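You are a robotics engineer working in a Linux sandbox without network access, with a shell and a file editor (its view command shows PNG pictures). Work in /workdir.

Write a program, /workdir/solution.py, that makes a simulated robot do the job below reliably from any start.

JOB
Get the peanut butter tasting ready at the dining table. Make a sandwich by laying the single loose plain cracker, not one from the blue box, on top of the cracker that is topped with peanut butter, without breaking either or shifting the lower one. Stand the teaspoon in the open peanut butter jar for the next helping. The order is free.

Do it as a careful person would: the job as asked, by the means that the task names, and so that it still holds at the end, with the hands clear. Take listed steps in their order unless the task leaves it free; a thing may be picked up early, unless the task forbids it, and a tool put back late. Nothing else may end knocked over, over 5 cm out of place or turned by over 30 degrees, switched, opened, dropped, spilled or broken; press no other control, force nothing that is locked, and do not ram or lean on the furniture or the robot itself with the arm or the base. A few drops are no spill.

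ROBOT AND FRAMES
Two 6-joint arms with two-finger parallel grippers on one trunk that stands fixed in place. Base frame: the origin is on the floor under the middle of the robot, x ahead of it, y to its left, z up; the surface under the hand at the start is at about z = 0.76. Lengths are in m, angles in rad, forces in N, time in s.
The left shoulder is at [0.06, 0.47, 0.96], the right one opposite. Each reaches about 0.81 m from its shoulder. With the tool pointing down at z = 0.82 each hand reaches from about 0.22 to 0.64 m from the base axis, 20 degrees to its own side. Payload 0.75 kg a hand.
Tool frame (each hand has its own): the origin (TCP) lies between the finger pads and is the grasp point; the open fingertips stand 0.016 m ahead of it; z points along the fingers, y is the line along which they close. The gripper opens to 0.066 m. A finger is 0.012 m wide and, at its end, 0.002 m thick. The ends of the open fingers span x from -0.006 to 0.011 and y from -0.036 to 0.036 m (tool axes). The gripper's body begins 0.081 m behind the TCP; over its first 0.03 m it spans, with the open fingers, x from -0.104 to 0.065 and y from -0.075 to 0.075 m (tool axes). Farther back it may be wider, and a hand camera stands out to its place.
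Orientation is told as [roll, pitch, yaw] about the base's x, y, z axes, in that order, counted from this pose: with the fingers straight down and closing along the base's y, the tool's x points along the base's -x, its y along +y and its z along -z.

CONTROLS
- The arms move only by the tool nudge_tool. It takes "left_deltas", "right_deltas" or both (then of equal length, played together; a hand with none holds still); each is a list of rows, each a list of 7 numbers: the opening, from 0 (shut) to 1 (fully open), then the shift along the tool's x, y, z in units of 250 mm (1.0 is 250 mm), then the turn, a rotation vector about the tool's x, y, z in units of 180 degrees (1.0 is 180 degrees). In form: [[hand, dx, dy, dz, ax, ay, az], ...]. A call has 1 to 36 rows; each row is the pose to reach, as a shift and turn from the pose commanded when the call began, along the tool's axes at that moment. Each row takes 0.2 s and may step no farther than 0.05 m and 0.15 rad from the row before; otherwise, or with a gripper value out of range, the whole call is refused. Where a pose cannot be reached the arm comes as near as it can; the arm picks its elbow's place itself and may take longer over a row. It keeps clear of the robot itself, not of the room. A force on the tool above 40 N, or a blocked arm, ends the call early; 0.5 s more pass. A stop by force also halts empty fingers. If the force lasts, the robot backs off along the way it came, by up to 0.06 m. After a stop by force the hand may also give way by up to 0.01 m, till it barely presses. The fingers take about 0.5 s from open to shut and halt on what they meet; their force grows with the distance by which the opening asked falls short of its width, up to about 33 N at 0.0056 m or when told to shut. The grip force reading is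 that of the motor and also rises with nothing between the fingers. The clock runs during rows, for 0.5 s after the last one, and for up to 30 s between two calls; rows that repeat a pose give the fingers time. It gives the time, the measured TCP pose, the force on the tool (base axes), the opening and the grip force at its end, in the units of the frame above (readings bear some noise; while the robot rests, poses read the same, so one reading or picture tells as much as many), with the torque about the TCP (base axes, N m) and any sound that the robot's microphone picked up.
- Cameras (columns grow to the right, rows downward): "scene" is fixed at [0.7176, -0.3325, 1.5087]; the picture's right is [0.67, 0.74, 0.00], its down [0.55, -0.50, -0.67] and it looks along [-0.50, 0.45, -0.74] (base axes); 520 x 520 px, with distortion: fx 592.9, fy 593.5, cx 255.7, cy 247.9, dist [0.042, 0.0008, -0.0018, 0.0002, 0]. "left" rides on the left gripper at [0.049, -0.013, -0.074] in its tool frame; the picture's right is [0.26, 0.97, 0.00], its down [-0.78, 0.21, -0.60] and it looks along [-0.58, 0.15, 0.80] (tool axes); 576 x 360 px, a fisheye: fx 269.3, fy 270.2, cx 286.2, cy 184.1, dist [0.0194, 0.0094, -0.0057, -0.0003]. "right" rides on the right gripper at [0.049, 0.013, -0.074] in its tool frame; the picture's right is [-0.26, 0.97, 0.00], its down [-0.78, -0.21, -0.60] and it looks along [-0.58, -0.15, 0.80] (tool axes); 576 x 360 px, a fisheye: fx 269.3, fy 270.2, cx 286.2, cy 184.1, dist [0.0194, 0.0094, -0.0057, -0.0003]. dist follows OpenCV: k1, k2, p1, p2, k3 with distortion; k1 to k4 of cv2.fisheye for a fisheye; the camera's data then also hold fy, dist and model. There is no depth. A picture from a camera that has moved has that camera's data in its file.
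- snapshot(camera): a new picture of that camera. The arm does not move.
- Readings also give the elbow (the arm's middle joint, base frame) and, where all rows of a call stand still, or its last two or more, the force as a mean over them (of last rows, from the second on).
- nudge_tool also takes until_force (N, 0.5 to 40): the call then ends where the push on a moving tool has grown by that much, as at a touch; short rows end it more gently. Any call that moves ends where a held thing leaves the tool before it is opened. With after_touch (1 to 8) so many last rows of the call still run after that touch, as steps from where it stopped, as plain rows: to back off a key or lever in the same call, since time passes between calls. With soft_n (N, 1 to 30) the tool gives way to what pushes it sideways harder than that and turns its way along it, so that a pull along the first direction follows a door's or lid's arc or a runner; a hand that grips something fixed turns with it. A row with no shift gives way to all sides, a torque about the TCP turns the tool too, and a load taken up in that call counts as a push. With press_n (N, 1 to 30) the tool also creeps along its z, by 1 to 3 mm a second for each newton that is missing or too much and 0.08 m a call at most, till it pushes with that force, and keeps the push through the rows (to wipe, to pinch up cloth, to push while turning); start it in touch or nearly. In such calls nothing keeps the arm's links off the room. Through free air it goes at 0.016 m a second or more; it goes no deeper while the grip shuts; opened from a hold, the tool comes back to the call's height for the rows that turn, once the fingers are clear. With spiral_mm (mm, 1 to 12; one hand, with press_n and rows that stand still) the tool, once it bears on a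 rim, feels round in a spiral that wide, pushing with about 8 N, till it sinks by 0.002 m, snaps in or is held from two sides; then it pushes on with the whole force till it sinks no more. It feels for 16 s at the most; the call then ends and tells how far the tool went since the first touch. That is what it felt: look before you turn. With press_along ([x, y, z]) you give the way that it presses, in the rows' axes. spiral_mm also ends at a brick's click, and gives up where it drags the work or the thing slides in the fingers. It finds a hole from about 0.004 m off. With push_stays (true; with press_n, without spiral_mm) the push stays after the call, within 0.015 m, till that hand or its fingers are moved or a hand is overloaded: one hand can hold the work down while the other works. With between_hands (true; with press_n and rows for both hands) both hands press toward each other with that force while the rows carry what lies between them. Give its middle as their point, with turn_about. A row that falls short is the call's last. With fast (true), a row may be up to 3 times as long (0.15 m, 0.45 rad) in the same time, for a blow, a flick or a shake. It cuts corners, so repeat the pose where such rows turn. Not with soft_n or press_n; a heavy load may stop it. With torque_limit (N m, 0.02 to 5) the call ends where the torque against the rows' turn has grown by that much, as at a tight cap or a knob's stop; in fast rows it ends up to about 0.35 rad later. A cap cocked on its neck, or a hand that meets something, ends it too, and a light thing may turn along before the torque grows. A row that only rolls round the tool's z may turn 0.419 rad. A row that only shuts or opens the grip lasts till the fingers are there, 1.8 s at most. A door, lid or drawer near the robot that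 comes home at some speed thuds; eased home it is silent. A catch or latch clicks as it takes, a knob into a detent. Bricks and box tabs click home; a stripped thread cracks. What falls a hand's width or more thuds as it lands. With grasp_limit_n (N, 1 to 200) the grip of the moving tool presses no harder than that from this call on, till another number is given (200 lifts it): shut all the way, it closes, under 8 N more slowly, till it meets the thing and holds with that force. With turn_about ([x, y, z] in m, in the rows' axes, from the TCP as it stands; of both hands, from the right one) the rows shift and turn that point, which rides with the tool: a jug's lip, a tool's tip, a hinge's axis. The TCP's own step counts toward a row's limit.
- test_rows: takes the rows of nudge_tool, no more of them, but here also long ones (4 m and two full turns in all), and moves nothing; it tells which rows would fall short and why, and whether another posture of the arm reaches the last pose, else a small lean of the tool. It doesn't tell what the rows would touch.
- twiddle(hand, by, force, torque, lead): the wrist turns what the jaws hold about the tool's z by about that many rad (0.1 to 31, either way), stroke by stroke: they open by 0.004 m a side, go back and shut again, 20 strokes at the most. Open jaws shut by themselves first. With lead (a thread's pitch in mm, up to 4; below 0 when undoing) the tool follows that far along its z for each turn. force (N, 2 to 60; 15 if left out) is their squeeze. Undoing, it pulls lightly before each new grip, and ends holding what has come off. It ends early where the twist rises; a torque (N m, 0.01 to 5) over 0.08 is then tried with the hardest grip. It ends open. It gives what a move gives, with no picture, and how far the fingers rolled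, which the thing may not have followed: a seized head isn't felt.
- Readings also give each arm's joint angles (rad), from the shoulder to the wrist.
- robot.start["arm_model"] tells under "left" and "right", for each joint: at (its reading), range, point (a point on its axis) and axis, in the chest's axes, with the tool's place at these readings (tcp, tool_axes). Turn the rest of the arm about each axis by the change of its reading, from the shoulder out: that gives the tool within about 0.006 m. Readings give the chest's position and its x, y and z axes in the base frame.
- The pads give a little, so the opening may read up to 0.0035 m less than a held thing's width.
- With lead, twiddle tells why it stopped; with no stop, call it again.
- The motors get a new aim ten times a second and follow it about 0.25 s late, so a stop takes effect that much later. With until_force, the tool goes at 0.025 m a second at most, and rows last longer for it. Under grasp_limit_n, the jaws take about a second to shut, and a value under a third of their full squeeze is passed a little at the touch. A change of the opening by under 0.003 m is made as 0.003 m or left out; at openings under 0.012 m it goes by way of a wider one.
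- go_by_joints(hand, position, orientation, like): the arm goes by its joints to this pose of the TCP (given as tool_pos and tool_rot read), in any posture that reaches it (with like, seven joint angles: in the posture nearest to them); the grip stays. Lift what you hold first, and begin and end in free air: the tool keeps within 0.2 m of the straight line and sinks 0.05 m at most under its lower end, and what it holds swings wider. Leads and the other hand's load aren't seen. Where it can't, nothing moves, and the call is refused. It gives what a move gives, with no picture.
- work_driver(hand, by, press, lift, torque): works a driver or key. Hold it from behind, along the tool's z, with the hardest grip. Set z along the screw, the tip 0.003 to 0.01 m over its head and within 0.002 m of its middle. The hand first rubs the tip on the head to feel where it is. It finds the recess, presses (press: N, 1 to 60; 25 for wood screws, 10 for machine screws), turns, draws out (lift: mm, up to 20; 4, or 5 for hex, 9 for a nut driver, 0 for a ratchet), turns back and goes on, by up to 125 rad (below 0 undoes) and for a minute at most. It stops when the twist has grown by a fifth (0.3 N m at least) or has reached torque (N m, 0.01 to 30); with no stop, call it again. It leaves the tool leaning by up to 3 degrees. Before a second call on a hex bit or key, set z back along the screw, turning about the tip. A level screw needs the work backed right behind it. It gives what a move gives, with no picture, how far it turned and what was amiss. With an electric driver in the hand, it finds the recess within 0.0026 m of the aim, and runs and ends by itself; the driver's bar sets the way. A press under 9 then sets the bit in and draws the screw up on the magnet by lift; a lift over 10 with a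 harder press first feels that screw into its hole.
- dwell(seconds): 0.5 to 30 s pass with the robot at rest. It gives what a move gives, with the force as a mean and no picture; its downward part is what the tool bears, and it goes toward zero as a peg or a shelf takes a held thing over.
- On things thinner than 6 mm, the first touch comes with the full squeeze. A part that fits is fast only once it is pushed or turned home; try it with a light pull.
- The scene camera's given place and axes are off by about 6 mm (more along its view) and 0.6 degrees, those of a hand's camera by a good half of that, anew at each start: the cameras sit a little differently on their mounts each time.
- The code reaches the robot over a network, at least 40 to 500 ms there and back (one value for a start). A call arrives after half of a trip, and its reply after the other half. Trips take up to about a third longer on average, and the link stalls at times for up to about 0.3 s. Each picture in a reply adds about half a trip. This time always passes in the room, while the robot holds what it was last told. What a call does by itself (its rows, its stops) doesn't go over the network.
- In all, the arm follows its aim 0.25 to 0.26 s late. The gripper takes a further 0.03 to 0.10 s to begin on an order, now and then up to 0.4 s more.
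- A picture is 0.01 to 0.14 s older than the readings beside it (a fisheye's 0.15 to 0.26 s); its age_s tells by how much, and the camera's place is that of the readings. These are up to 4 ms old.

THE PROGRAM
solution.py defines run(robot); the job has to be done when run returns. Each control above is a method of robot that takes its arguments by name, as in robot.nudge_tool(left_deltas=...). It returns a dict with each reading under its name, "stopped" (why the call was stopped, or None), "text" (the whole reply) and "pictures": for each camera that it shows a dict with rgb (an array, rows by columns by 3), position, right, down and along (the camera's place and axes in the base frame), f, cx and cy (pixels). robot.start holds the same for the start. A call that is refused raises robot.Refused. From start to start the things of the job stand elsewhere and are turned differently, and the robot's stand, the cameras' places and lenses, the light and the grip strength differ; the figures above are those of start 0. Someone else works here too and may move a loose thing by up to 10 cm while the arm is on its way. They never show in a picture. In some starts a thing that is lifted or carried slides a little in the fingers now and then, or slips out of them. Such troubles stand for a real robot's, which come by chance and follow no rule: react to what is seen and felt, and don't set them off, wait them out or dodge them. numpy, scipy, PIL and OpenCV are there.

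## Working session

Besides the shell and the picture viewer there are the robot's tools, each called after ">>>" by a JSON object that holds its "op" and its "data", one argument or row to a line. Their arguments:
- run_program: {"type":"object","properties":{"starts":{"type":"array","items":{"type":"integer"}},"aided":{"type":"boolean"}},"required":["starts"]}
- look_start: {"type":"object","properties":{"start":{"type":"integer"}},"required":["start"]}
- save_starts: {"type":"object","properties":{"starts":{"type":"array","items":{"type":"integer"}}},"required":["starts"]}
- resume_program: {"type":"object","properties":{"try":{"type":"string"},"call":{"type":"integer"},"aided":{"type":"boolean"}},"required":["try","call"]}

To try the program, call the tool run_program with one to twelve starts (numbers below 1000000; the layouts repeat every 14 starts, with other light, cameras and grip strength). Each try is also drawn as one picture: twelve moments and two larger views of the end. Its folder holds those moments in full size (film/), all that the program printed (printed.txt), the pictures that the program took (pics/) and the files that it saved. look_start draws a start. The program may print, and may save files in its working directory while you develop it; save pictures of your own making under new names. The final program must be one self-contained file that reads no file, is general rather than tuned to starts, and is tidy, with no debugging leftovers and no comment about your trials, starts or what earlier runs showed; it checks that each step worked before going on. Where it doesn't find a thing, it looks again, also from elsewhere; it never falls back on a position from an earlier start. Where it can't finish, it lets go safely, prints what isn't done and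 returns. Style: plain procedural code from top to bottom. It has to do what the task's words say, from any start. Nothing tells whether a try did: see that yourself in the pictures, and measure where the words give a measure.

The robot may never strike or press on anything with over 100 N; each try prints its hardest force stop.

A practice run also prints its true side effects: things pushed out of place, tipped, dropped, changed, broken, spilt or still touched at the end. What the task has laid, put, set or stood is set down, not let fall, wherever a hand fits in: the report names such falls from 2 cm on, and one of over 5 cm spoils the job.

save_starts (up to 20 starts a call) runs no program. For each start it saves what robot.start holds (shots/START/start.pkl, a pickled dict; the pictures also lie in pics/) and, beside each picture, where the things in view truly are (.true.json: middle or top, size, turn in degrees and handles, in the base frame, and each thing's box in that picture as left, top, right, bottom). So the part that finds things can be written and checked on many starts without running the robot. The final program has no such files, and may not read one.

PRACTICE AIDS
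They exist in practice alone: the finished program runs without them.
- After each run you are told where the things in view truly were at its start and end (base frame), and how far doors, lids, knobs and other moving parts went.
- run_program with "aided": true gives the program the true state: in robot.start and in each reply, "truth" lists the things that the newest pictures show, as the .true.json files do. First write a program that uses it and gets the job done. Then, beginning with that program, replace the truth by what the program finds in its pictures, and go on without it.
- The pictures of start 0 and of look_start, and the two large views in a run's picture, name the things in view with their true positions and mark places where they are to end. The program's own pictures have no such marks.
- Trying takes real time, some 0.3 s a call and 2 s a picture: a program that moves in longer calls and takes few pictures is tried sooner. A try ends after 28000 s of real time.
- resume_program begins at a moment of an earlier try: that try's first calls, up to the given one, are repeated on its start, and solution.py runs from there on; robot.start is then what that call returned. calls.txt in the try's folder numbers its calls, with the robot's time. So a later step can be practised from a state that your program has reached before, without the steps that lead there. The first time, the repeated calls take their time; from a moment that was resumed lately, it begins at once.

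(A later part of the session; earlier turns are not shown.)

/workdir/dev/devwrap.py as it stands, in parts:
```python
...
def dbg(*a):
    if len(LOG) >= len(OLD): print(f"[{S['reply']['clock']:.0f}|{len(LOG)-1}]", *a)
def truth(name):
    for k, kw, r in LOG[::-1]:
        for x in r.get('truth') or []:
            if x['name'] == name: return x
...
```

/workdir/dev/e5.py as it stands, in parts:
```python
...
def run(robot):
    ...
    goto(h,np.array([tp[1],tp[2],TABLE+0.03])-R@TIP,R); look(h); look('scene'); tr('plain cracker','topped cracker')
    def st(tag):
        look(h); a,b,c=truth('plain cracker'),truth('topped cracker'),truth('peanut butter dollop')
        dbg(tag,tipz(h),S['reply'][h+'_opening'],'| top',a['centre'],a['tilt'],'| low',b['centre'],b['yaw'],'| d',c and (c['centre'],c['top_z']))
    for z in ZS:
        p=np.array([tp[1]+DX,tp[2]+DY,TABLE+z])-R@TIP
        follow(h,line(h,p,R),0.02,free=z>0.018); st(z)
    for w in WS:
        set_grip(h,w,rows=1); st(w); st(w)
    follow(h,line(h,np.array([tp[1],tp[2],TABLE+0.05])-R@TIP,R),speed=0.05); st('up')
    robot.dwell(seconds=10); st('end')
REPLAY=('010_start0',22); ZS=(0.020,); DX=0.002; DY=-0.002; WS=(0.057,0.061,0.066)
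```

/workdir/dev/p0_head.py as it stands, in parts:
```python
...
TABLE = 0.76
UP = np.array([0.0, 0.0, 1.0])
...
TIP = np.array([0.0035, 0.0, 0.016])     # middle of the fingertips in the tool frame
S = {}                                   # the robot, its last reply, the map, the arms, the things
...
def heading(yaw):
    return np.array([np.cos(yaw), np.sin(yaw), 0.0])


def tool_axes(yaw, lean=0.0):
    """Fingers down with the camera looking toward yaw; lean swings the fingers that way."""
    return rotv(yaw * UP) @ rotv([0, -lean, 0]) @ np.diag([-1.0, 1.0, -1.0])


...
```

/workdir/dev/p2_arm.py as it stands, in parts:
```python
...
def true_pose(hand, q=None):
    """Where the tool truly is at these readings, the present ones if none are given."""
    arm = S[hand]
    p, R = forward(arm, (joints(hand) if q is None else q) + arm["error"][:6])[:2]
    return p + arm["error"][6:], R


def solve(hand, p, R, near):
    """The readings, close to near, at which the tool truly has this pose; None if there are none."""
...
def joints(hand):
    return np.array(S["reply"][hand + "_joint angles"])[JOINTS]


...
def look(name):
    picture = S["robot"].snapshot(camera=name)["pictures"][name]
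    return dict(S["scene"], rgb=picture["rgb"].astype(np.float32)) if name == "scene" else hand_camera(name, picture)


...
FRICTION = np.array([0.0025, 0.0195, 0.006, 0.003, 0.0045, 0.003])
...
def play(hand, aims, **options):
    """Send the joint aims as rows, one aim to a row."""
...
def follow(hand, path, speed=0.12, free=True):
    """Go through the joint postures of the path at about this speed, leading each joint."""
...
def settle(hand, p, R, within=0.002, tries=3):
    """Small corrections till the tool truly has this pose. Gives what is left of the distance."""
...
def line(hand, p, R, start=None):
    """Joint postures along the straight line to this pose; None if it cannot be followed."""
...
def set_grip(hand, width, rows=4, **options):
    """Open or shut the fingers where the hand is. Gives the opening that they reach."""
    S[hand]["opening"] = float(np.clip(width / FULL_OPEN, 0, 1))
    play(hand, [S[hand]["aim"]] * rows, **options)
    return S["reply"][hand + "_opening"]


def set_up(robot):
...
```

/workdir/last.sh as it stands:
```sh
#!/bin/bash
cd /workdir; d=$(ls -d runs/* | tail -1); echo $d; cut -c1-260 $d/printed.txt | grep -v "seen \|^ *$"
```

>>> {"op": "resume_program", "data": {
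  "try": "010_start0",
  "call": 22,
  "aided": true
}}

```text
start 0: the program ran to its end; ended at 71 s after 15 calls; force stops 0; side effects: none; picture: runs/012_start0/film.png
truly, at the start (base frame, m): plain cracker middle [0.316, -0.064, 0.762], turned -11.0 degrees; topped cracker middle [0.471, -0.136, 0.762], turned 169.0 degrees; teaspoon middle [0.282, 0.154, 0.767], turned -85.0 degrees; peanut butter jar middle [0.448, 0.139, 0.808], turned 26.0 degrees; mini pumpkin middle [0.39, -0.428, 0.957], turned -160.0 degrees; peanut butter dollop middle [0.47, -0.136, 0.769]; browning dial middle [0.37, -0.357, 0.809], turned to 100.0 degrees (shut 0.0, open 250.0); frozen button middle [0.443, -0.374, 0.837], slid to -0.0 (shut 0.0, open 0.002); reheat button middle [0.443, -0.374, 0.813], slid to -0.0 (shut 0.0, open 0.002); jar lid middle [0.599, 0.044, 0.77], turned 180.0 degrees; cancel button middle [0.443, -0.374, 0.789], slid to -0.0 (shut 0.0, open 0.002); toaster lever middle [0.392, -0.478, 0.865], slid to -0.0 (shut 0.0, open 0.06); silk flower bunch middle [0.374, -0.555, 1.049], turned 180.0 degrees; snack plate middle [0.565, 0.385, 0.77], turned 180.0 degrees
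truly, at the end (base frame, m): plain cracker middle [0.47, -0.136, 0.778], turned -10.0 degrees; topped cracker middle [0.471, -0.136, 0.762], turned 169.0 degrees; teaspoon middle [0.282, 0.154, 0.767], turned -85.0 degrees; peanut butter jar middle [0.448, 0.139, 0.808], turned 26.0 degrees; peanut butter dollop middle [0.47, -0.136, 0.769]; jar lid middle [0.599, 0.044, 0.77], turned 180.0 degrees; tasting card middle [0.67, -0.018, 0.76], its own corners [[0.766, 0.028, 0.76], [0.597, 0.06, 0.76], [0.574, -0.064, 0.76], [0.743, -0.096, 0.76]], 100% lying open; frozen button middle [0.443, -0.374, 0.837], slid to -0.0 (shut 0.0, open 0.002); reheat button middle [0.443, -0.374, 0.813], slid to -0.0 (shut 0.0, open 0.002); cancel button middle [0.443, -0.374, 0.789], slid to -0.0 (shut 0.0, open 0.002); browning dial middle [0.37, -0.357, 0.809], turned to 100.0 degrees (shut 0.0, open 250.0); pepper shaker middle [0.603, -0.382, 0.826], turned 180.0 degrees; salt shaker middle [0.663, -0.382, 0.826], turned 180.0 degrees; salt shaker cap middle [0.663, -0.382, 0.864], turned 180.0 degrees; cruet stand middle [0.634, -0.412, 0.828], turned 180.0 degrees; mini pumpkin middle [0.39, -0.428, 0.957], turned -160.0 degrees
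truly, parts that move: browning dial turns from 0 (shut) to 250 (open) degrees: 100 at the start, 100 to 100 on the way, 100 at the end; frozen button slides from 0 (shut) to 2 (open) mm: -0 at the start, -0 to -0 on the way, -0 at the end; reheat button slides from 0 (shut) to 2 (open) mm: -0 at the start, -0 to -0 on the way, -0 at the end; cancel button slides from 0 (shut) to 2 (open) mm: -0 at the start, -0 to -0 on the way, -0 at the end; toaster lever slides from 0 (shut) to 60 (open) mm: -0 at the start, -0 to -0 on the way, -0 at the end
3] [-0.  0.  0.] err [  9.8   2.5   9.  -52.5   7.8 -17.   -1.3   5.4   0.1]
[56|32] 0.066 [ 466.8 -137.4  778.6] 0.0659 | top [0.47, -0.136, 0.778] 9 | low [0.471, -0.136, 0.762] 169.0 | d ([0.47, -0.136, 0.769], 0.776)
[56|33]    seen right 9 [ 0.1  0.  -0.1] [-0. -0.  0.] err [  9.8   2.7   8.8 -52.6   7.8 -17.1  -1.2   5.4   0.1]
[56|33] 0.066 [ 467.  -137.4  778.5] 0.0659 | top [0.47, -0.136, 0.778] 9 | low [0.471, -0.136, 0.762] 169.0 | d ([0.47, -0.136, 0.769], 0.776)
[60|35]    seen right 16 [-0.8  0.6 -0.1] [-0.1  0.1  0.1] err [ 11.7   3.2   9.5 -51.7   9.1 -17.9  -1.    5.5   0.4]
[60|35] up [ 467.4 -136.9  809.5] 0.0659 | top [0.47, -0.136, 0.778] 9 | low [0.471, -0.136, 0.762] 169.0 | d ([0.47, -0.136, 0.769], 0.776)
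[60|37]    seen right 16 [1.1 0.7 3.8] [ 0.3 -0.5  0. ] err [ 11.7  -2.1   5.8 -52.6   8.4 -18.   -1.    5.5   0.6]
[60|37] end [ 469.2 -135.8  813.5] 0.0659 | top [0.47, -0.136, 0.778] 9 | low [0.471, -0.136, 0.762] 169.0 | d ([0.47, -0.136, 0.769], 0.776)
```

```bash
/workdir/last.sh
```

```text
runs/012_start0
[40|22] TRUTH plain cracker centre=[0.468, -0.134, 0.792] yaw=-11.0 tilt=0 foot_top_z=[0.789, 0.794]
[40|22] TRUTH topped cracker centre=[0.471, -0.136, 0.762] yaw=169.0 tilt=0 foot_top_z=[0.76, 0.764]
[50|24] 0.02 [ 469.  -135.6  781.2] 0.053 | top [0.47, -0.136, 0.782] 0 | low [0.471, -0.136, 0.762] 169.0 | d ([0.47, -0.136, 0.769], 0.776)
[52|26] 0.057 [ 468.4 -136.2  779.9] 0.0569 | top [0.47, -0.136, 0.778] 9 | low [0.471, -0.136, 0.762] 169.0 | d ([0.47, -0.136, 0.769], 0.776)
[52|27] 0.057 [ 468.3 -136.3  779.8] 0.0569 | top [0.47, -0.136, 0.778] 9 | low [0.471, -0.136, 0.762] 169.0 | d ([0.47, -0.136, 0.769], 0.776)
[54|29] 0.061 [ 468.1 -136.5  779.5] 0.0608 | top [0.47, -0.136, 0.778] 9 | low [0.471, -0.136, 0.762] 169.0 | d ([0.47, -0.136, 0.769], 0.776)
[54|30] 0.061 [ 468.1 -136.6  779.3] 0.0608 | top [0.47, -0.136, 0.778] 9 | low [0.471, -0.136, 0.762] 169.0 | d ([0.47, -0.136, 0.769], 0.776)
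[56|32] 0.066 [ 466.8 -137.4  778.6] 0.0659 | top [0.47, -0.136, 0.778] 9 | low [0.471, -0.136, 0.762] 169.0 | d ([0.47, -0.136, 0.769], 0.776)
[56|33] 0.066 [ 467.  -137.4  778.5] 0.0659 | top [0.47, -0.136, 0.778] 9 | low [0.471, -0.136, 0.762] 169.0 | d ([0.47, -0.136, 0.769], 0.776)
[60|35] up [ 467.4 -136.9  809.5] 0.0659 | top [0.47, -0.136, 0.778] 9 | low [0.471, -0.136, 0.762] 169.0 | d ([0.47, -0.136, 0.769], 0.776)
[60|37] end [ 469.2 -135.8  813.5] 0.0659 | top [0.47, -0.136, 0.778] 9 | low [0.471, -0.136, 0.762] 169.0 | d ([0.47, -0.136, 0.769], 0.776)
```

```bash
cd /workdir; python3 - <<'EOF'
import json,glob,numpy as np
np.set_printoptions(precision=0,suppress=True,linewidth=200)
for s in list(range(16))+[28,42]:
    T={}
    for f in glob.glob(f'shots/{s}/pics/*.true.json'):
        for x in json.load(open(f))['things']: T[x['name']]=x
    d=T.get('peanut butter dollop'); t=T.get('topped cracker')
    if not d or not t: print(s,None); continue
    k='centre' if 'centre' in t else 'middle'
    a=np.radians(t['yaw']); R=np.array([[np.cos(a),-np.sin(a),0],[np.sin(a),np.cos(a),0],[0,0,1]])
    print(s,t[k],t['yaw'],(np.array(d[k])-t[k])@R*1000,d.get('top_z'),((np.array(d['corners'])-t[k])@R*1000).ravel(), T['plain cracker']['size'],T['teaspoon']['size'] if 'teaspoon' in T else None,T['peanut butter jar']['size'])
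EOF
```

```text
0 [0.471, -0.136, 0.762] 169.0 [1. 0. 7.] 0.776 [ -7.  17.   6. -14.  -9.   8.  15. -11.   7.  20.  -0.   6.] [0.053, 0.053, 0.004] [0.14, 0.029, 0.014] [0.072, 0.071, 0.096]
1 [0.49, -0.165, 0.762] 161.0 [1. 0. 7.] 0.776 [ -8.  17.   6. -13.  -9.   8.  16. -12.   7.  20.   1.   6.] [0.053, 0.053, 0.004] [0.14, 0.029, 0.014] [0.072, 0.071, 0.096]
2 [0.476, -0.236, 0.762] -19.0 [1. 0. 7.] 0.776 [ 16. -12.   7.  20.  -0.   6.  -7.  18.   6. -14.  -9.   8.] [0.053, 0.053, 0.004] [0.14, 0.029, 0.014] [0.072, 0.071, 0.096]
3 [0.538, -0.183, 0.762] -46.0 [1. 0. 7.] 0.776 [ 15. -12.   7.  20.   0.   6.  -7.  17.   6. -13.  -9.   8.] [0.053, 0.053, 0.004] [0.14, 0.029, 0.014] [0.072, 0.071, 0.096]
4 [0.486, -0.231, 0.762] -156.0 [1. 1. 7.] 0.776 [ 20.  -0.   6.  -8.  18.   6. -13. -10.   8.  16. -11.   7.] [0.053, 0.053, 0.004] [0.14, 0.029, 0.014] [0.072, 0.071, 0.096]
5 [0.494, -0.258, 0.762] -142.0 [1. 0. 7.] 0.776 [ 20.  -0.   6.  -7.  17.   6. -13.  -9.   8.  16. -12.   7.] [0.053, 0.053, 0.004] [0.14, 0.029, 0.014] [0.072, 0.071, 0.096]
6 [0.499, -0.282, 0.762] -55.0 [ 1. -1.  7.] 0.776 [ 16. -12.   7.  19.  -0.   6.  -7.  17.   6. -13.  -9.   8.] [0.053, 0.053, 0.004] [0.14, 0.029, 0.014] [0.072, 0.071, 0.096]
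7 [0.49, -0.153, 0.762] -43.0 [ 1. -0.  7.] 0.776 [ 15. -12.   7.  21.  -0.   6.  -7.  17.   6. -13.  -9.   8.] [0.053, 0.053, 0.004] [0.14, 0.029, 0.014] [0.072, 0.071, 0.096]
8 [0.524, -0.217, 0.762] -113.0 [1. 0. 7.] 0.776 [ 21.   0.   6.  -7.  17.   6. -14.  -9.   8.  16. -12.   7.] [0.053, 0.053, 0.004] [0.14, 0.029, 0.014] [0.072, 0.071, 0.096]
9 None
10 [0.492, -0.263, 0.762] -91.0 [1. 0. 7.] 0.776 [ 20.  -1.   6.  -7.  17.   6. -13.  -9.   8.  16. -12.   7.] [0.053, 0.053, 0.004] [0.14, 0.029, 0.014] [0.072, 0.071, 0.096]
11 [0.49, -0.213, 0.762] -10.0 [1. 0. 7.] 0.776 [ 15. -13.   7.  19.  -1.   6.  -7.  17.   6. -14.  -9.   8.] [0.053, 0.053, 0.004] [0.14, 0.029, 0.014] [0.072, 0.071, 0.096]
12 [0.522, -0.303, 0.762] -58.0 [1. 0. 7.] 0.776 [ 15. -12.   7.  20.   0.   6.  -7.  16.   6. -13. -10.   8.] [0.053, 0.053, 0.004] [0.14, 0.029, 0.014] [0.072, 0.071, 0.096]
13 [0.527, -0.186, 0.762] 173.0 [1. 0. 7.] 0.776 [ -7.  17.   6. -13.  -9.   8.  16. -12.   7.  20.  -1.   6.] [0.053, 0.053, 0.004] [0.14, 0.029, 0.014] [0.072, 0.071, 0.096]
14 [0.471, -0.136, 0.762] 169.0 [1. 0. 7.] 0.776 [ -7.  17.   6. -14.  -9.   8.  15. -11.   7.  20.  -0.   6.] [0.053, 0.053, 0.004] [0.14, 0.029, 0.014] [0.072, 0.071, 0.096]
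15 [0.49, -0.165, 0.762] 161.0 [1. 0. 7.] 0.776 [ -8.  17.   6. -13.  -9.   8.  16. -12.   7.  20.   1.   6.] [0.053, 0.053, 0.004] [0.14, 0.029, 0.014] [0.072, 0.071, 0.096]
28 [0.471, -0.136, 0.762] 169.0 [1. 0. 7.] 0.776 [ -7.  17.   6. -14.  -9.   8.  15. -11.   7.  20.  -0.   6.] [0.053, 0.053, 0.004] [0.14, 0.029, 0.014] [0.072, 0.071, 0.096]
42 [0.471, -0.136, 0.762] 169.0 [1. 0. 7.] 0.776 [ -7.  17.   6. -14.  -9.   8.  15. -11.   7.  20.  -0.   6.] [0.053, 0.053, 0.004] [0.14, 0.029, 0.014] [0.072, 0.071, 0.096]
```

```bash
cd /workdir/dev; python3 - <<'EOF'
s=open('e5.py').read()
s=s.replace("ZS=(0.020,); DX=0.002; DY=-0.002; WS=(0.057,0.061,0.066)","""WS=(0.066,)
import os
DX,DY,Z=[(0.008,-0.002,0.020),(-0.004,-0.002,0.020),(0.002,0.004,0.020),(0.002,-0.008,0.020),(0.002,-0.002,0.026)][(len(os.listdir('/workdir/runs'))-1-9)%5]; ZS=(Z,)""")
s=s.replace("st(w); st(w)","st(w)").replace("    robot.dwell(seconds=10); st('end')\n","")
open('e5.py','w').write(s)
EOF
cat p0_head.py p1_map.py p2_arm.py det2.py e5.py devwrap.py > ../solution.py; ls ../runs | wc -l
```

```text
9
```

>>> {"op": "resume_program", "data": {
  "try": "010_start0",
  "call": 22,
  "aided": true
}}

```text
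start 0: the program ran to its end; ended at 54 s after 6 calls; force stops 0; side effects: none; picture: runs/013_start0/film.png
truly, at the start (base frame, m): plain cracker middle [0.316, -0.064, 0.762], turned -11.0 degrees; topped cracker middle [0.471, -0.136, 0.762], turned 169.0 degrees; teaspoon middle [0.282, 0.154, 0.767], turned -85.0 degrees; peanut butter jar middle [0.448, 0.139, 0.808], turned 26.0 degrees; mini pumpkin middle [0.39, -0.428, 0.957], turned -160.0 degrees; peanut butter dollop middle [0.47, -0.136, 0.769]; browning dial middle [0.37, -0.357, 0.809], turned to 100.0 degrees (shut 0.0, open 250.0); frozen button middle [0.443, -0.374, 0.837], slid to -0.0 (shut 0.0, open 0.002); reheat button middle [0.443, -0.374, 0.813], slid to -0.0 (shut 0.0, open 0.002); jar lid middle [0.599, 0.044, 0.77], turned 180.0 degrees; cancel button middle [0.443, -0.374, 0.789], slid to -0.0 (shut 0.0, open 0.002); toaster lever middle [0.392, -0.478, 0.865], slid to -0.0 (shut 0.0, open 0.06); silk flower bunch middle [0.374, -0.555, 1.049], turned 180.0 degrees; snack plate middle [0.565, 0.385, 0.77], turned 180.0 degrees
truly, at the end (base frame, m): plain cracker middle [0.477, -0.135, 0.777], turned -11.0 degrees; topped cracker middle [0.471, -0.136, 0.762], turned 169.0 degrees; teaspoon middle [0.282, 0.154, 0.767], turned -85.0 degrees; peanut butter jar middle [0.448, 0.139, 0.808], turned 26.0 degrees; peanut butter dollop middle [0.47, -0.136, 0.769]; jar lid middle [0.599, 0.044, 0.77], turned 180.0 degrees; reheat button middle [0.443, -0.374, 0.813], slid to -0.0 (shut 0.0, open 0.002); frozen button middle [0.443, -0.374, 0.837], slid to -0.0 (shut 0.0, open 0.002); cancel button middle [0.443, -0.374, 0.789], slid to -0.0 (shut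 0.0, open 0.002); browning dial middle [0.37, -0.357, 0.809], turned to 100.0 degrees (shut 0.0, open 250.0); tasting card middle [0.67, -0.018, 0.76], its own corners [[0.766, 0.028, 0.76], [0.597, 0.06, 0.76], [0.574, -0.064, 0.76], [0.743, -0.096, 0.76]], 100% lying open; pepper shaker middle [0.603, -0.382, 0.826], turned 180.0 degrees; salt shaker middle [0.663, -0.382, 0.826], turned 180.0 degrees; salt shaker cap middle [0.663, -0.382, 0.864], turned 180.0 degrees; cruet stand middle [0.634, -0.412, 0.828], turned 180.0 degrees; mini pumpkin middle [0.39, -0.428, 0.957], turned -160.0 degrees
truly, parts that move: browning dial turns from 0 (shut) to 250 (open) degrees: 100 at the start, 100 to 100 on the way, 100 at the end; frozen button slides from 0 (shut) to 2 (open) mm: -0 at the start, -0 to -0 on the way, -0 at the end; reheat button slides from 0 (shut) to 2 (open) mm: -0 at the start, -0 to -0 on the way, -0 at the end; cancel button slides from 0 (shut) to 2 (open) mm: -0 at the start, -0 to -0 on the way, -0 at the end; toaster lever slides from 0 (shut) to 60 (open) mm: -0 at the start, -0 to -0 on the way, -0 at the end
[40|22] TRUTH plain cracker centre=[0.468, -0.134, 0.792] yaw=-11.0 tilt=0 foot_top_z=[0.789, 0.794]
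[40|22] TRUTH topped cracker centre=[0.471, -0.136, 0.762] yaw=169.0 tilt=0 foot_top_z=[0.76, 0.764]
[49|24]    seen right 9 [-0.2 -0.1  0. ] [ 0.1 -0.  -0.1] err [ 11.2   2.6   8.6 -51.2   9.1 -15.   -0.7   5.    0.1]
[49|24] 0.02 [ 475.6 -135.7  780.9] 0.053 | top [0.477, -0.136, 0.782] 1 | low [0.471, -0.136, 0.762] 169.0 | d ([0.47, -0.136, 0.769], 0.776)
[51|26]    seen right 11 [0.  0.2 0.9] [ 0.2 -0.1  0.1] err [ 10.4   2.4   6.4 -50.3   7.9 -17.5  -1.4   5.1   0.2]
[51|26] 0.066 [ 476.3 -136.3  780.7] 0.0659 | top [0.477, -0.135, 0.777] 18 | low [0.471, -0.136, 0.762] 169.0 | d ([0.47, -0.136, 0.769], 0.776)
[53|28]    seen right 18 [-0.5  0.3 -0.6] [-0.   0.2 -0.1] err [ 10.6   2.    8.8 -48.3   8.2 -17.   -1.3   5.5  -0.1]
[53|28] up [ 464.1 -138.2  806.7] 0.0659 | top [0.477, -0.135, 0.777] 18 | low [0.471, -0.136, 0.762] 169.0 | d ([0.47, -0.136, 0.769], 0.776)
```

>>> {"op": "resume_program", "data": {
  "try": "010_start0",
  "call": 22,
  "aided": true
}}

```text
start 0: the program ran to its end; ended at 53 s after 6 calls; force stops 0; side effects: none; picture: runs/014_start0/film.png
truly, at the start (base frame, m): plain cracker middle [0.316, -0.064, 0.762], turned -11.0 degrees; topped cracker middle [0.471, -0.136, 0.762], turned 169.0 degrees; teaspoon middle [0.282, 0.154, 0.767], turned -85.0 degrees; peanut butter jar middle [0.448, 0.139, 0.808], turned 26.0 degrees; mini pumpkin middle [0.39, -0.428, 0.957], turned -160.0 degrees; peanut butter dollop middle [0.47, -0.136, 0.769]; browning dial middle [0.37, -0.357, 0.809], turned to 100.0 degrees (shut 0.0, open 250.0); frozen button middle [0.443, -0.374, 0.837], slid to -0.0 (shut 0.0, open 0.002); reheat button middle [0.443, -0.374, 0.813], slid to -0.0 (shut 0.0, open 0.002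); jar lid middle [0.599, 0.044, 0.77], turned 180.0 degrees; cancel button middle [0.443, -0.374, 0.789], slid to -0.0 (shut 0.0, open 0.002); toaster lever middle [0.392, -0.478, 0.865], slid to -0.0 (shut 0.0, open 0.06); silk flower bunch middle [0.374, -0.555, 1.049], turned 180.0 degrees; snack plate middle [0.565, 0.385, 0.77], turned 180.0 degrees
truly, at the end (base frame, m): plain cracker middle [0.465, -0.137, 0.777], turned -10.0 degrees; topped cracker middle [0.471, -0.136, 0.762], turned 169.0 degrees; teaspoon middle [0.282, 0.154, 0.767], turned -85.0 degrees; peanut butter jar middle [0.448, 0.139, 0.808], turned 26.0 degrees; peanut butter dollop middle [0.47, -0.136, 0.769]; jar lid middle [0.599, 0.044, 0.77], turned 180.0 degrees; frozen button middle [0.443, -0.374, 0.837], slid to -0.0 (shut 0.0, open 0.002); reheat button middle [0.443, -0.374, 0.813], slid to -0.0 (shut 0.0, open 0.002); tasting card middle [0.67, -0.018, 0.76], its own corners [[0.766, 0.028, 0.76], [0.597, 0.06, 0.76], [0.574, -0.064, 0.76], [0.743, -0.096, 0.76]], 100% lying open; cancel button middle [0.443, -0.374, 0.789], slid to -0.0 (shut 0.0, open 0.002); browning dial middle [0.37, -0.357, 0.809], turned to 100.0 degrees (shut 0.0, open 250.0); pepper shaker middle [0.603, -0.382, 0.826], turned 180.0 degrees; salt shaker middle [0.663, -0.382, 0.826], turned 180.0 degrees; salt shaker cap middle [0.663, -0.382, 0.864], turned 180.0 degrees; cruet stand middle [0.634, -0.412, 0.828], turned 180.0 degrees; mini pumpkin middle [0.39, -0.428, 0.957], turned -160.0 degrees
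truly, parts that move: browning dial turns from 0 (shut) to 250 (open) degrees: 100 at the start, 100 to 100 on the way, 100 at the end; frozen button slides from 0 (shut) to 2 (open) mm: -0 at the start, -0 to -0 on the way, -0 at the end; reheat button slides from 0 (shut) to 2 (open) mm: -0 at the start, -0 to -0 on the way, -0 at the end; cancel button slides from 0 (shut) to 2 (open) mm: -0 at the start, -0 to -0 on the way, -0 at the end; toaster lever slides from 0 (shut) to 60 (open) mm: -0 at the start, -0 to -0 on the way, -0 at the end
[40|22] TRUTH plain cracker centre=[0.468, -0.134, 0.792] yaw=-11.0 tilt=0 foot_top_z=[0.789, 0.794]
[40|22] TRUTH topped cracker centre=[0.471, -0.136, 0.762] yaw=169.0 tilt=0 foot_top_z=[0.76, 0.764]
[49|24]    seen right 10 [ 0.1 -0.3  0. ] [ 0.1 -0.  -0.1] err [ 10.7   2.8   8.1 -50.9   9.  -15.2  -0.6   4.9   0. ]
[49|24] 0.02 [ 463.9 -136.2  782.3] 0.053 | top [0.465, -0.137, 0.783] 0 | low [0.471, -0.136, 0.762] 169.0 | d ([0.47, -0.136, 0.769], 0.776)
[50|26]    seen right 10 [0.1 0.1 0.4] [ 0. -0. -0.] err [ 10.8   2.2   7.9 -51.    8.9 -15.1  -0.6   4.9   0. ]
[50|26] 0.066 [ 463.5 -136.5  780.8] 0.0659 | top [0.465, -0.137, 0.777] 11 | low [0.471, -0.136, 0.762] 169.0 | d ([0.47, -0.136, 0.769], 0.776)
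[52|28]    seen right 15 [-1.2  0.5 -1. ] [-0.1  0.2  0.1] err [ 12.7   3.1  10.2 -49.9  10.  -15.5  -0.4   5.1  -0. ]
[52|28] up [ 465.3 -136.1  808.2] 0.0659 | top [0.465, -0.137, 0.777] 11 | low [0.471, -0.136, 0.762] 169.0 | d ([0.47, -0.136, 0.769], 0.776)
```

>>> {"op": "resume_program", "data": {
  "try": "010_start0",
  "call": 22,
  "aided": true
}}

```text
start 0: the program ran to its end; ended at 51 s after 6 calls; force stops 0; side effects: none; picture: runs/015_start0/film.png
truly, at the start (base frame, m): plain cracker middle [0.316, -0.064, 0.762], turned -11.0 degrees; topped cracker middle [0.471, -0.136, 0.762], turned 169.0 degrees; teaspoon middle [0.282, 0.154, 0.767], turned -85.0 degrees; peanut butter jar middle [0.448, 0.139, 0.808], turned 26.0 degrees; mini pumpkin middle [0.39, -0.428, 0.957], turned -160.0 degrees; peanut butter dollop middle [0.47, -0.136, 0.769]; browning dial middle [0.37, -0.357, 0.809], turned to 100.0 degrees (shut 0.0, open 250.0); frozen button middle [0.443, -0.374, 0.837], slid to -0.0 (shut 0.0, open 0.002); reheat button middle [0.443, -0.374, 0.813], slid to -0.0 (shut 0.0, open 0.002); jar lid middle [0.599, 0.044, 0.77], turned 180.0 degrees; cancel button middle [0.443, -0.374, 0.789], slid to -0.0 (shut 0.0, open 0.002); toaster lever middle [0.392, -0.478, 0.865], slid to -0.0 (shut 0.0, open 0.06); silk flower bunch middle [0.374, -0.555, 1.049], turned 180.0 degrees; snack plate middle [0.565, 0.385, 0.77], turned 180.0 degrees
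truly, at the end (base frame, m): plain cracker middle [0.472, -0.13, 0.776], turned -11.0 degrees; topped cracker middle [0.471, -0.136, 0.762], turned 169.0 degrees; teaspoon middle [0.282, 0.154, 0.767], turned -85.0 degrees; peanut butter jar middle [0.448, 0.139, 0.808], turned 26.0 degrees; peanut butter dollop middle [0.47, -0.136, 0.769]; jar lid middle [0.599, 0.044, 0.77], turned 180.0 degrees; frozen button middle [0.443, -0.374, 0.837], slid to -0.0 (shut 0.0, open 0.002); reheat button middle [0.443, -0.374, 0.813], slid to -0.0 (shut 0.0, open 0.002); tasting card middle [0.67, -0.018, 0.76], its own corners [[0.766, 0.028, 0.76], [0.597, 0.06, 0.76], [0.574, -0.064, 0.76], [0.743, -0.096, 0.76]], 100% lying open; cancel button middle [0.443, -0.374, 0.789], slid to -0.0 (shut 0.0, open 0.002); browning dial middle [0.37, -0.357, 0.809], turned to 100.0 degrees (shut 0.0, open 250.0); pepper shaker middle [0.603, -0.382, 0.826], turned 180.0 degrees; salt shaker middle [0.663, -0.382, 0.826], turned 180.0 degrees; salt shaker cap middle [0.663, -0.382, 0.864], turned 180.0 degrees; cruet stand middle [0.634, -0.412, 0.828], turned 180.0 degrees; mini pumpkin middle [0.39, -0.428, 0.957], turned -160.0 degrees
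truly, parts that move: browning dial turns from 0 (shut) to 250 (open) degrees: 100 at the start, 100 to 100 on the way, 100 at the end; frozen button slides from 0 (shut) to 2 (open) mm: -0 at the start, -0 to -0 on the way, -0 at the end; reheat button slides from 0 (shut) to 2 (open) mm: -0 at the start, -0 to -0 on the way, -0 at the end; cancel button slides from 0 (shut) to 2 (open) mm: -0 at the start, -0 to -0 on the way, -0 at the end; toaster lever slides from 0 (shut) to 60 (open) mm: -0 at the start, -0 to -0 on the way, -0 at the end
[40|22] TRUTH plain cracker centre=[0.468, -0.134, 0.792] yaw=-11.0 tilt=0 foot_top_z=[0.789, 0.794]
[40|22] TRUTH topped cracker centre=[0.471, -0.136, 0.762] yaw=169.0 tilt=0 foot_top_z=[0.76, 0.764]
[48|24]    seen right 9 [ 0.1 -0.2  0.3] [ 0.1 -0.  -0. ] err [ 11.6   1.7   8.9 -52.2   9.8 -14.2  -0.3   4.9   0. ]
[48|24] 0.02 [ 470.3 -129.9  781.5] 0.053 | top [0.472, -0.13, 0.782] 1 | low [0.471, -0.136, 0.762] 169.0 | d ([0.47, -0.136, 0.769], 0.776)
[49|26]    seen right 10 [-0.2 -0.2 -0.4] [-0.  0.  0.] err [ 11.3   2.4   9.1 -52.5   9.9 -14.6  -0.5   4.9   0.1]
[49|26] 0.066 [ 470.4 -129.5  781.6] 0.0659 | top [0.472, -0.13, 0.776] 17 | low [0.471, -0.136, 0.762] 169.0 | d ([0.47, -0.136, 0.769], 0.776)
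[51|28]    seen right 15 [-0.7  1.  -0.1] [0.1 0.  0.1] err [ 13.2   3.3   9.  -51.3   9.  -15.8  -0.4   5.1   0.4]
[51|28] up [ 464.9 -135.4  809. ] 0.0659 | top [0.472, -0.13, 0.776] 17 | low [0.471, -0.136, 0.762] 169.0 | d ([0.47, -0.136, 0.769], 0.776)
```

>>> {"op": "resume_program", "data": {
  "try": "010_start0",
  "call": 22,
  "aided": true
}}

```text
start 0: the program ran to its end; ended at 52 s after 6 calls; force stops 0; side effects: none; picture: runs/016_start0/film.png
truly, at the start (base frame, m): plain cracker middle [0.316, -0.064, 0.762], turned -11.0 degrees; topped cracker middle [0.471, -0.136, 0.762], turned 169.0 degrees; teaspoon middle [0.282, 0.154, 0.767], turned -85.0 degrees; peanut butter jar middle [0.448, 0.139, 0.808], turned 26.0 degrees; mini pumpkin middle [0.39, -0.428, 0.957], turned -160.0 degrees; peanut butter dollop middle [0.47, -0.136, 0.769]; browning dial middle [0.37, -0.357, 0.809], turned to 100.0 degrees (shut 0.0, open 250.0); frozen button middle [0.443, -0.374, 0.837], slid to -0.0 (shut 0.0, open 0.002); reheat button middle [0.443, -0.374, 0.813], slid to -0.0 (shut 0.0, open 0.002); jar lid middle [0.599, 0.044, 0.77], turned 180.0 degrees; cancel button middle [0.443, -0.374, 0.789], slid to -0.0 (shut 0.0, open 0.002); toaster lever middle [0.392, -0.478, 0.865], slid to -0.0 (shut 0.0, open 0.06); silk flower bunch middle [0.374, -0.555, 1.049], turned 180.0 degrees; snack plate middle [0.565, 0.385, 0.77], turned 180.0 degrees
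truly, at the end (base frame, m): plain cracker middle [0.471, -0.142, 0.778], turned -10.0 degrees; topped cracker middle [0.471, -0.136, 0.762], turned 169.0 degrees; teaspoon middle [0.282, 0.154, 0.767], turned -85.0 degrees; peanut butter jar middle [0.448, 0.139, 0.808], turned 26.0 degrees; peanut butter dollop middle [0.47, -0.136, 0.769]; jar lid middle [0.599, 0.044, 0.77], turned 180.0 degrees; frozen button middle [0.443, -0.374, 0.837], slid to -0.0 (shut 0.0, open 0.002); reheat button middle [0.443, -0.374, 0.813], slid to -0.0 (shut 0.0, open 0.002); tasting card middle [0.67, -0.018, 0.76], its own corners [[0.766, 0.028, 0.76], [0.597, 0.06, 0.76], [0.574, -0.064, 0.76], [0.743, -0.096, 0.76]], 100% lying open; cancel button middle [0.443, -0.374, 0.789], slid to -0.0 (shut 0.0, open 0.002); browning dial middle [0.37, -0.357, 0.809], turned to 100.0 degrees (shut 0.0, open 250.0); pepper shaker middle [0.603, -0.382, 0.826], turned 180.0 degrees; salt shaker middle [0.663, -0.382, 0.826], turned 180.0 degrees; salt shaker cap middle [0.663, -0.382, 0.864], turned 180.0 degrees; cruet stand middle [0.634, -0.412, 0.828], turned 180.0 degrees; mini pumpkin middle [0.39, -0.428, 0.957], turned -160.0 degrees
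truly, parts that move: browning dial turns from 0 (shut) to 250 (open) degrees: 100 at the start, 100 to 100 on the way, 100 at the end; frozen button slides from 0 (shut) to 2 (open) mm: -0 at the start, -0 to -0 on the way, -0 at the end; reheat button slides from 0 (shut) to 2 (open) mm: -0 at the start, -0 to -0 on the way, -0 at the end; cancel button slides from 0 (shut) to 2 (open) mm: -0 at the start, -0 to -0 on the way, -0 at the end; toaster lever slides from 0 (shut) to 60 (open) mm: -0 at the start, -0 to -0 on the way, -0 at the end
[40|22] TRUTH plain cracker centre=[0.468, -0.134, 0.792] yaw=-11.0 tilt=0 foot_top_z=[0.789, 0.794]
[40|22] TRUTH topped cracker centre=[0.471, -0.136, 0.762] yaw=169.0 tilt=0 foot_top_z=[0.76, 0.764]
[48|24]    seen right 12 [-0.5  1.1  0.4] [-0.  0.  0.] err [ 15.7  -0.5  11.5 -52.4  11.3 -11.    1.    5.   -0.4]
[48|24] 0.02 [ 469.9 -140.4  784. ] 0.053 | top [0.471, -0.141, 0.785] 1 | low [0.471, -0.136, 0.762] 169.0 | d ([0.47, -0.136, 0.769], 0.776)
[49|26]    seen right 13 [ 0.2 -0.5 -0.4] [-0.1  0.  -0. ] err [ 15.4   0.2  11.7 -53.3  11.7 -10.9   1.1   4.8  -0.4]
[49|26] 0.066 [ 470.2 -140.9  783.8] 0.0659 | top [0.471, -0.142, 0.779] 5 | low [0.471, -0.136, 0.762] 169.0 | d ([0.47, -0.136, 0.769], 0.776)
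[51|28]    seen right 17 [ 0.4 -0.2  0.3] [ 0.1 -0.1 -0. ] err [ 13.8   0.1  10.5 -52.4  10.3 -12.6   0.7   4.8  -0.4]
[51|28] up [ 466.  -136.8  808.4] 0.0659 | top [0.471, -0.142, 0.778] 8 | low [0.471, -0.136, 0.762] 169.0 | d ([0.47, -0.136, 0.769], 0.776)
```

>>> {"op": "resume_program", "data": {
  "try": "010_start0",
  "call": 22,
  "aided": true
}}

```text
start 0: the program ran to its end; ended at 51 s after 6 calls; force stops 0; side effects: none; picture: runs/017_start0/film.png
truly, at the start (base frame, m): plain cracker middle [0.316, -0.064, 0.762], turned -11.0 degrees; topped cracker middle [0.471, -0.136, 0.762], turned 169.0 degrees; teaspoon middle [0.282, 0.154, 0.767], turned -85.0 degrees; peanut butter jar middle [0.448, 0.139, 0.808], turned 26.0 degrees; mini pumpkin middle [0.39, -0.428, 0.957], turned -160.0 degrees; peanut butter dollop middle [0.47, -0.136, 0.769]; browning dial middle [0.37, -0.357, 0.809], turned to 100.0 degrees (shut 0.0, open 250.0); frozen button middle [0.443, -0.374, 0.837], slid to -0.0 (shut 0.0, open 0.002); reheat button middle [0.443, -0.374, 0.813], slid to -0.0 (shut 0.0, open 0.002); jar lid middle [0.599, 0.044, 0.77], turned 180.0 degrees; cancel button middle [0.443, -0.374, 0.789], slid to -0.0 (shut 0.0, open 0.002); toaster lever middle [0.392, -0.478, 0.865], slid to -0.0 (shut 0.0, open 0.06); silk flower bunch middle [0.374, -0.555, 1.049], turned 180.0 degrees; snack plate middle [0.565, 0.385, 0.77], turned 180.0 degrees
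truly, at the end (base frame, m): plain cracker middle [0.469, -0.136, 0.778], turned -10.0 degrees; topped cracker middle [0.471, -0.136, 0.762], turned 169.0 degrees; teaspoon middle [0.282, 0.154, 0.767], turned -85.0 degrees; peanut butter jar middle [0.448, 0.139, 0.808], turned 26.0 degrees; peanut butter dollop middle [0.47, -0.136, 0.769]; jar lid middle [0.599, 0.044, 0.77], turned 180.0 degrees; frozen button middle [0.443, -0.374, 0.837], slid to -0.0 (shut 0.0, open 0.002); reheat button middle [0.443, -0.374, 0.813], slid to -0.0 (shut 0.0, open 0.002); tasting card middle [0.67, -0.018, 0.76], its own corners [[0.766, 0.028, 0.76], [0.597, 0.06, 0.76], [0.574, -0.064, 0.76], [0.743, -0.096, 0.76]], 100% lying open; cancel button middle [0.443, -0.374, 0.789], slid to -0.0 (shut 0.0, open 0.002); browning dial middle [0.37, -0.357, 0.809], turned to 100.0 degrees (shut 0.0, open 250.0); pepper shaker middle [0.603, -0.382, 0.826], turned 180.0 degrees; salt shaker middle [0.663, -0.382, 0.826], turned 180.0 degrees; salt shaker cap middle [0.663, -0.382, 0.864], turned 180.0 degrees; cruet stand middle [0.634, -0.412, 0.828], turned 180.0 degrees; mini pumpkin middle [0.39, -0.428, 0.957], turned -160.0 degrees
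truly, parts that move: browning dial turns from 0 (shut) to 250 (open) degrees: 100 at the start, 100 to 100 on the way, 100 at the end; frozen button slides from 0 (shut) to 2 (open) mm: -0 at the start, -0 to -0 on the way, -0 at the end; reheat button slides from 0 (shut) to 2 (open) mm: -0 at the start, -0 to -0 on the way, -0 at the end; cancel button slides from 0 (shut) to 2 (open) mm: -0 at the start, -0 to -0 on the way, -0 at the end; toaster lever slides from 0 (shut) to 60 (open) mm: -0 at the start, -0 to -0 on the way, -0 at the end
[40|22] TRUTH plain cracker centre=[0.468, -0.134, 0.792] yaw=-11.0 tilt=0 foot_top_z=[0.789, 0.794]
[40|22] TRUTH topped cracker centre=[0.471, -0.136, 0.762] yaw=169.0 tilt=0 foot_top_z=[0.76, 0.764]
[47|24]    seen right 10 [ 0.2 -0.1  0.4] [ 0.1 -0.  -0. ] err [ 12.1   1.7   8.4 -52.1  10.  -14.2  -0.1   4.8  -0. ]
[47|24] 0.026 [ 468.6 -135.9  785.8] 0.053 | top [0.47, -0.136, 0.787] 0 | low [0.471, -0.136, 0.762] 169.0 | d ([0.47, -0.136, 0.769], 0.776)
[49|26]    seen right 11 [-0.2 -0.2 -0.2] [ 0. -0.  0.] err [ 11.5   2.3   8.2 -52.    9.6 -15.2  -0.4   4.8   0. ]
[49|26] 0.066 [ 468.5 -136.6  784.6] 0.0659 | top [0.469, -0.136, 0.778] 9 | low [0.471, -0.136, 0.762] 169.0 | d ([0.47, -0.136, 0.769], 0.776)
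[51|28]    seen right 15 [-0.6  0.4 -0.6] [-0.1  0.1  0.1] err [ 13.    3.    9.4 -51.5  10.  -15.5  -0.2   4.9   0.1]
[51|28] up [ 466.3 -136.2  809.7] 0.0659 | top [0.469, -0.136, 0.778] 9 | low [0.471, -0.136, 0.762] 169.0 | d ([0.47, -0.136, 0.769], 0.776)
```

```bash
cd /workdir; for d in $(ls -d runs/* | tail -5); do echo $d; grep "| top" $d/printed.txt; done
```

```text
runs/013_start0
[49|24] 0.02 [ 475.6 -135.7  780.9] 0.053 | top [0.477, -0.136, 0.782] 1 | low [0.471, -0.136, 0.762] 169.0 | d ([0.47, -0.136, 0.769], 0.776)
[51|26] 0.066 [ 476.3 -136.3  780.7] 0.0659 | top [0.477, -0.135, 0.777] 18 | low [0.471, -0.136, 0.762] 169.0 | d ([0.47, -0.136, 0.769], 0.776)
[53|28] up [ 464.1 -138.2  806.7] 0.0659 | top [0.477, -0.135, 0.777] 18 | low [0.471, -0.136, 0.762] 169.0 | d ([0.47, -0.136, 0.769], 0.776)
runs/014_start0
[49|24] 0.02 [ 463.9 -136.2  782.3] 0.053 | top [0.465, -0.137, 0.783] 0 | low [0.471, -0.136, 0.762] 169.0 | d ([0.47, -0.136, 0.769], 0.776)
[50|26] 0.066 [ 463.5 -136.5  780.8] 0.0659 | top [0.465, -0.137, 0.777] 11 | low [0.471, -0.136, 0.762] 169.0 | d ([0.47, -0.136, 0.769], 0.776)
[52|28] up [ 465.3 -136.1  808.2] 0.0659 | top [0.465, -0.137, 0.777] 11 | low [0.471, -0.136, 0.762] 169.0 | d ([0.47, -0.136, 0.769], 0.776)
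runs/015_start0
[48|24] 0.02 [ 470.3 -129.9  781.5] 0.053 | top [0.472, -0.13, 0.782] 1 | low [0.471, -0.136, 0.762] 169.0 | d ([0.47, -0.136, 0.769], 0.776)
[49|26] 0.066 [ 470.4 -129.5  781.6] 0.0659 | top [0.472, -0.13, 0.776] 17 | low [0.471, -0.136, 0.762] 169.0 | d ([0.47, -0.136, 0.769], 0.776)
[51|28] up [ 464.9 -135.4  809. ] 0.0659 | top [0.472, -0.13, 0.776] 17 | low [0.471, -0.136, 0.762] 169.0 | d ([0.47, -0.136, 0.769], 0.776)
runs/016_start0
[48|24] 0.02 [ 469.9 -140.4  784. ] 0.053 | top [0.471, -0.141, 0.785] 1 | low [0.471, -0.136, 0.762] 169.0 | d ([0.47, -0.136, 0.769], 0.776)
[49|26] 0.066 [ 470.2 -140.9  783.8] 0.0659 | top [0.471, -0.142, 0.779] 5 | low [0.471, -0.136, 0.762] 169.0 | d ([0.47, -0.136, 0.769], 0.776)
[51|28] up [ 466.  -136.8  808.4] 0.0659 | top [0.471, -0.142, 0.778] 8 | low [0.471, -0.136, 0.762] 169.0 | d ([0.47, -0.136, 0.769], 0.776)
runs/017_start0
[47|24] 0.026 [ 468.6 -135.9  785.8] 0.053 | top [0.47, -0.136, 0.787] 0 | low [0.471, -0.136, 0.762] 169.0 | d ([0.47, -0.136, 0.769], 0.776)
[49|26] 0.066 [ 468.5 -136.6  784.6] 0.0659 | top [0.469, -0.136, 0.778] 9 | low [0.471, -0.136, 0.762] 169.0 | d ([0.47, -0.136, 0.769], 0.776)
[51|28] up [ 466.3 -136.2  809.7] 0.0659 | top [0.469, -0.136, 0.778] 9 | low [0.471, -0.136, 0.762] 169.0 | d ([0.47, -0.136, 0.769], 0.776)
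```

```bash
cd /workdir; python3 - <<'EOF'
import json,glob,numpy as np
np.set_printoptions(precision=3,suppress=True,linewidth=200)
L={}
for s in range(60):
    T=L.setdefault(s%14,{})
    for f in glob.glob(f'shots/{s}/pics/*.true.json'):
        for x in json.load(open(f))['things']: T.setdefault(x['name'],[]).append(x)
names=sorted({n for T in L.values() for n in T})
for n in names:
    xs=[(l,T[n][0]) for l,T in L.items() if n in T]
    if 'centre' not in xs[0][1]: print(n,xs[0][1]); continue
    c=np.array([x['centre'] for l,x in xs]); print(f'{n:28s}',len(xs),c.min(0),c.max(0),xs[0][1].get('size'))
for l,T in L.items():
    g=lambda n: np.array(T[n][0]['centre'][:2]) if n in T else None
    print(l,'pl',g('plain cracker'),'to',g('topped cracker'),'sp',g('teaspoon'),T['teaspoon'][0]['yaw'],'jar',g('peanut butter jar'),'dial',g('browning dial'),'plate',g('snack plate'))
EOF
```

```text
browning dial                14 [ 0.37  -0.557  0.809] [ 0.42  -0.357  0.809] None
cancel button                14 [ 0.443 -0.574  0.789] [ 0.493 -0.374  0.789] None
frozen button                14 [ 0.443 -0.574  0.837] [ 0.493 -0.374  0.837] None
jar lid                      12 [ 0.599 -0.156  0.77 ] [0.649 0.044 0.77 ] [0.073, 0.073, 0.018]
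mini pumpkin                 14 [ 0.39  -0.628  0.957] [ 0.44  -0.428  0.957] [0.109, 0.109, 0.07]
mug                          1 [0.54  0.365 0.807] [0.54  0.365 0.807] [0.116, 0.078, 0.095]
painted pumpkin              2 [ 0.592 -0.718  0.983] [ 0.642 -0.668  0.983] [0.107, 0.107, 0.079]
peanut butter dollop         14 [ 0.47  -0.315  0.769] [ 0.548 -0.136  0.769] None
peanut butter jar            14 [ 0.329 -0.091  0.808] [0.485 0.175 0.808] [0.072, 0.071, 0.096]
pepper shaker                6 [ 0.603 -0.582  0.826] [ 0.603 -0.482  0.826] [0.054, 0.054, 0.118]
pepper shaker cap            10 [ 0.603 -0.582  0.864] [ 0.653 -0.382  0.864] [0.041, 0.041, 0.054]
pine cone                    11 [ 0.629 -0.609  0.943] [ 0.679 -0.409  0.943] [0.08, 0.08, 0.093]
plain cracker                14 [ 0.293 -0.293  0.762] [ 0.447 -0.013  0.762] [0.053, 0.053, 0.004]
reheat button                14 [ 0.443 -0.574  0.813] [ 0.493 -0.374  0.813] None
salt shaker cap              3 [ 0.663 -0.582  0.864] [ 0.663 -0.482  0.864] [0.041, 0.041, 0.054]
silk flower bunch            12 [ 0.374 -0.755  1.049] [ 0.424 -0.555  1.049] [0.288, 0.231, 0.242]
snack plate                  11 [0.565 0.185 0.77 ] [0.615 0.385 0.77 ] [0.2, 0.197, 0.02]
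tasting card                 7 [ 0.67  -0.218  0.76 ] [ 0.67  -0.118  0.76 ] None
teaspoon                     14 [ 0.261 -0.085  0.767] [0.396 0.154 0.767] [0.14, 0.029, 0.014]
toaster                      9 [ 0.388 -0.701  0.841] [ 0.438 -0.501  0.841] [0.174, 0.264, 0.162]
toaster lever                13 [ 0.392 -0.678  0.865] [ 0.442 -0.478  0.865] None
topped cracker               14 [ 0.471 -0.314  0.762] [ 0.548 -0.136  0.762] [0.053, 0.053, 0.004]
vase                         9 [ 0.38  -0.749  0.976] [ 0.43  -0.549  0.976] [0.11, 0.104, 0.109]
vinegar cruet cap            1 [ 0.605 -0.642  0.864] [ 0.605 -0.642  0.864] [0.041, 0.041, 0.054]
0 pl [ 0.316 -0.064] to [ 0.471 -0.136] sp [0.282 0.154] -85.0 jar [0.448 0.139] dial [ 0.37  -0.357] plate [0.565 0.385]
1 pl [ 0.398 -0.217] to [ 0.49  -0.165] sp [ 0.376 -0.018] -93.0 jar [0.357 0.175] dial [ 0.37  -0.457] plate None
2 pl [ 0.328 -0.137] to [ 0.476 -0.236] sp [ 0.322 -0.008] -163.0 jar [0.43  0.119] dial [ 0.371 -0.456] plate [0.565 0.285]
3 pl [ 0.36  -0.122] to [ 0.538 -0.183] sp [0.28  0.013] -83.0 jar [0.385 0.104] dial [ 0.42  -0.507] plate [0.615 0.235]
4 pl [ 0.293 -0.233] to [ 0.486 -0.231] sp [0.361 0.088] 24.0 jar [ 0.377 -0.039] dial [ 0.37  -0.457] plate [0.565 0.285]
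5 pl [ 0.318 -0.191] to [ 0.494 -0.258] sp [0.396 0.131] -3.0 jar [ 0.378 -0.028] dial [ 0.371 -0.456] plate None
6 pl [ 0.422 -0.253] to [ 0.499 -0.282] sp [0.287 0.065] 55.0 jar [ 0.333 -0.091] dial [ 0.37  -0.557] plate [0.565 0.185]
7 pl [ 0.333 -0.039] to [ 0.49  -0.153] sp [0.311 0.096] 180.0 jar [0.432 0.021] dial [ 0.371 -0.456] plate [0.565 0.285]
8 pl [ 0.447 -0.013] to [ 0.524 -0.217] sp [0.353 0.013] -76.0 jar [0.329 0.144] dial [ 0.37  -0.457] plate [0.565 0.285]
9 pl [ 0.339 -0.293] to [ 0.548 -0.314] sp [ 0.379 -0.085] -65.0 jar [0.485 0.05 ] dial [ 0.42  -0.507] plate None
10 pl [ 0.404 -0.152] to [ 0.492 -0.263] sp [ 0.298 -0.018] 131.0 jar [0.358 0.143] dial [ 0.37  -0.457] plate [0.565 0.285]
11 pl [ 0.325 -0.16 ] to [ 0.49  -0.213] sp [ 0.318 -0.073] 1.0 jar [0.38  0.078] dial [ 0.37  -0.557] plate [0.565 0.185]
12 pl [ 0.329 -0.182] to [ 0.522 -0.303] sp [0.261 0.038] 98.0 jar [0.356 0.072] dial [ 0.371 -0.556] plate [0.565 0.185]
13 pl [ 0.418 -0.155] to [ 0.527 -0.186] sp [ 0.262 -0.016] -155.0 jar [0.332 0.14 ] dial [ 0.371 -0.456] plate [0.565 0.285]
```

```bash
cd /workdir/dev; cat > e6.py <<'EOF'
def goto(h,p,R,speed=0.12,within=0.002):
    follow(h,line(h,p,R),speed); return settle(h,p,R,within,3)
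def tipz(h):
    p,R=true_pose(h); return (p+R@TIP)*1000
def ease(h,share):
    arm=S[h]; q=joints(h); p,R=true_pose(h)
    way=np.sign(solve(h,p+0.01*UP,R,q)-q)*(np.abs(solve(h,p+0.01*UP,R,q)-q)>0.002)
    play(h,[q+arm['sag']+share*way*FRICTION]*2)
def run(robot):
    cams=set_up(robot)
    sp=truth('teaspoon'); jar=np.array(truth('peanut butter jar')['centre'])+[-0.003,0,0]
    yaw=np.radians(sp['yaw']); c=np.array(sp['centre'])+[-0.003,0,0]
    goto('right',np.array([0.2,-0.25,1.1]),tool_axes(0),within=0.02)
    h='left'; th=np.radians(35)
    R=tool_axes(yaw,th); corner=np.array([0.0089,0,0.016]); g=c-0.032*heading(yaw); g[2]=TABLE
    S[h]['opening']=0.5
    def st(tag):
        look(h); look('scene'); a=truth('teaspoon'); b=truth('peanut butter jar')
        dbg(tag,tipz(h),S['reply'][h+'_opening'],S['reply'][h+'_contact_force'],S['reply']['stopped'],'|',{k:v for k,v in a.items() if k not in('name','size','box')},b['centre'],b['tilt'])
    goto(h,g+0.1*UP-R@corner,R,within=0.01); st('high')
    goto(h,g+0.025*UP-R@corner,R); st('low')
    for z in (0.008,-0.002): follow(h,line(h,g+z*UP-R@corner,R),0.03,free=z>0.005)
    st('down'); ease(h,0.4)
    set_grip(h,0,rows=3); st('shut')
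    follow(h,line(h,g+0.04*UP-R@corner,R),0.05); st('lift')
    follow(h,line(h,g+0.2*UP-R@corner,R),0.1)
    R2=tool_axes(np.radians(-170),th-np.pi/2)
    path=line(h,jar*[1,1,0]+0.99*UP-R2@corner,R2); dbg(np.array(path)[::4]*100)
    follow(h,path); st('over')
    for z in (0.97,0.95,0.94,0.93,0.92,0.91,0.90,0.89,0.88,0.87,0.865):
        follow(h,line(h,jar*[1,1,0]+z*UP-R2@corner,R2),0.03,free=z>0.94); st(z)
        if S['reply']['stopped'] or S['reply'][h+'_contact_force'][2]>15: break
    ease(h,0); set_grip(h,0.03); st('open')
    p,R3=true_pose(h); follow(h,line(h,p-0.08*R3[:,2],R3),0.05); st('back')
    robot.dwell(seconds=10); st('end')
EOF
cat p0_head.py p1_map.py p2_arm.py det2.py e6.py devwrap.py > ../solution.py
```

```text
(no output)
```

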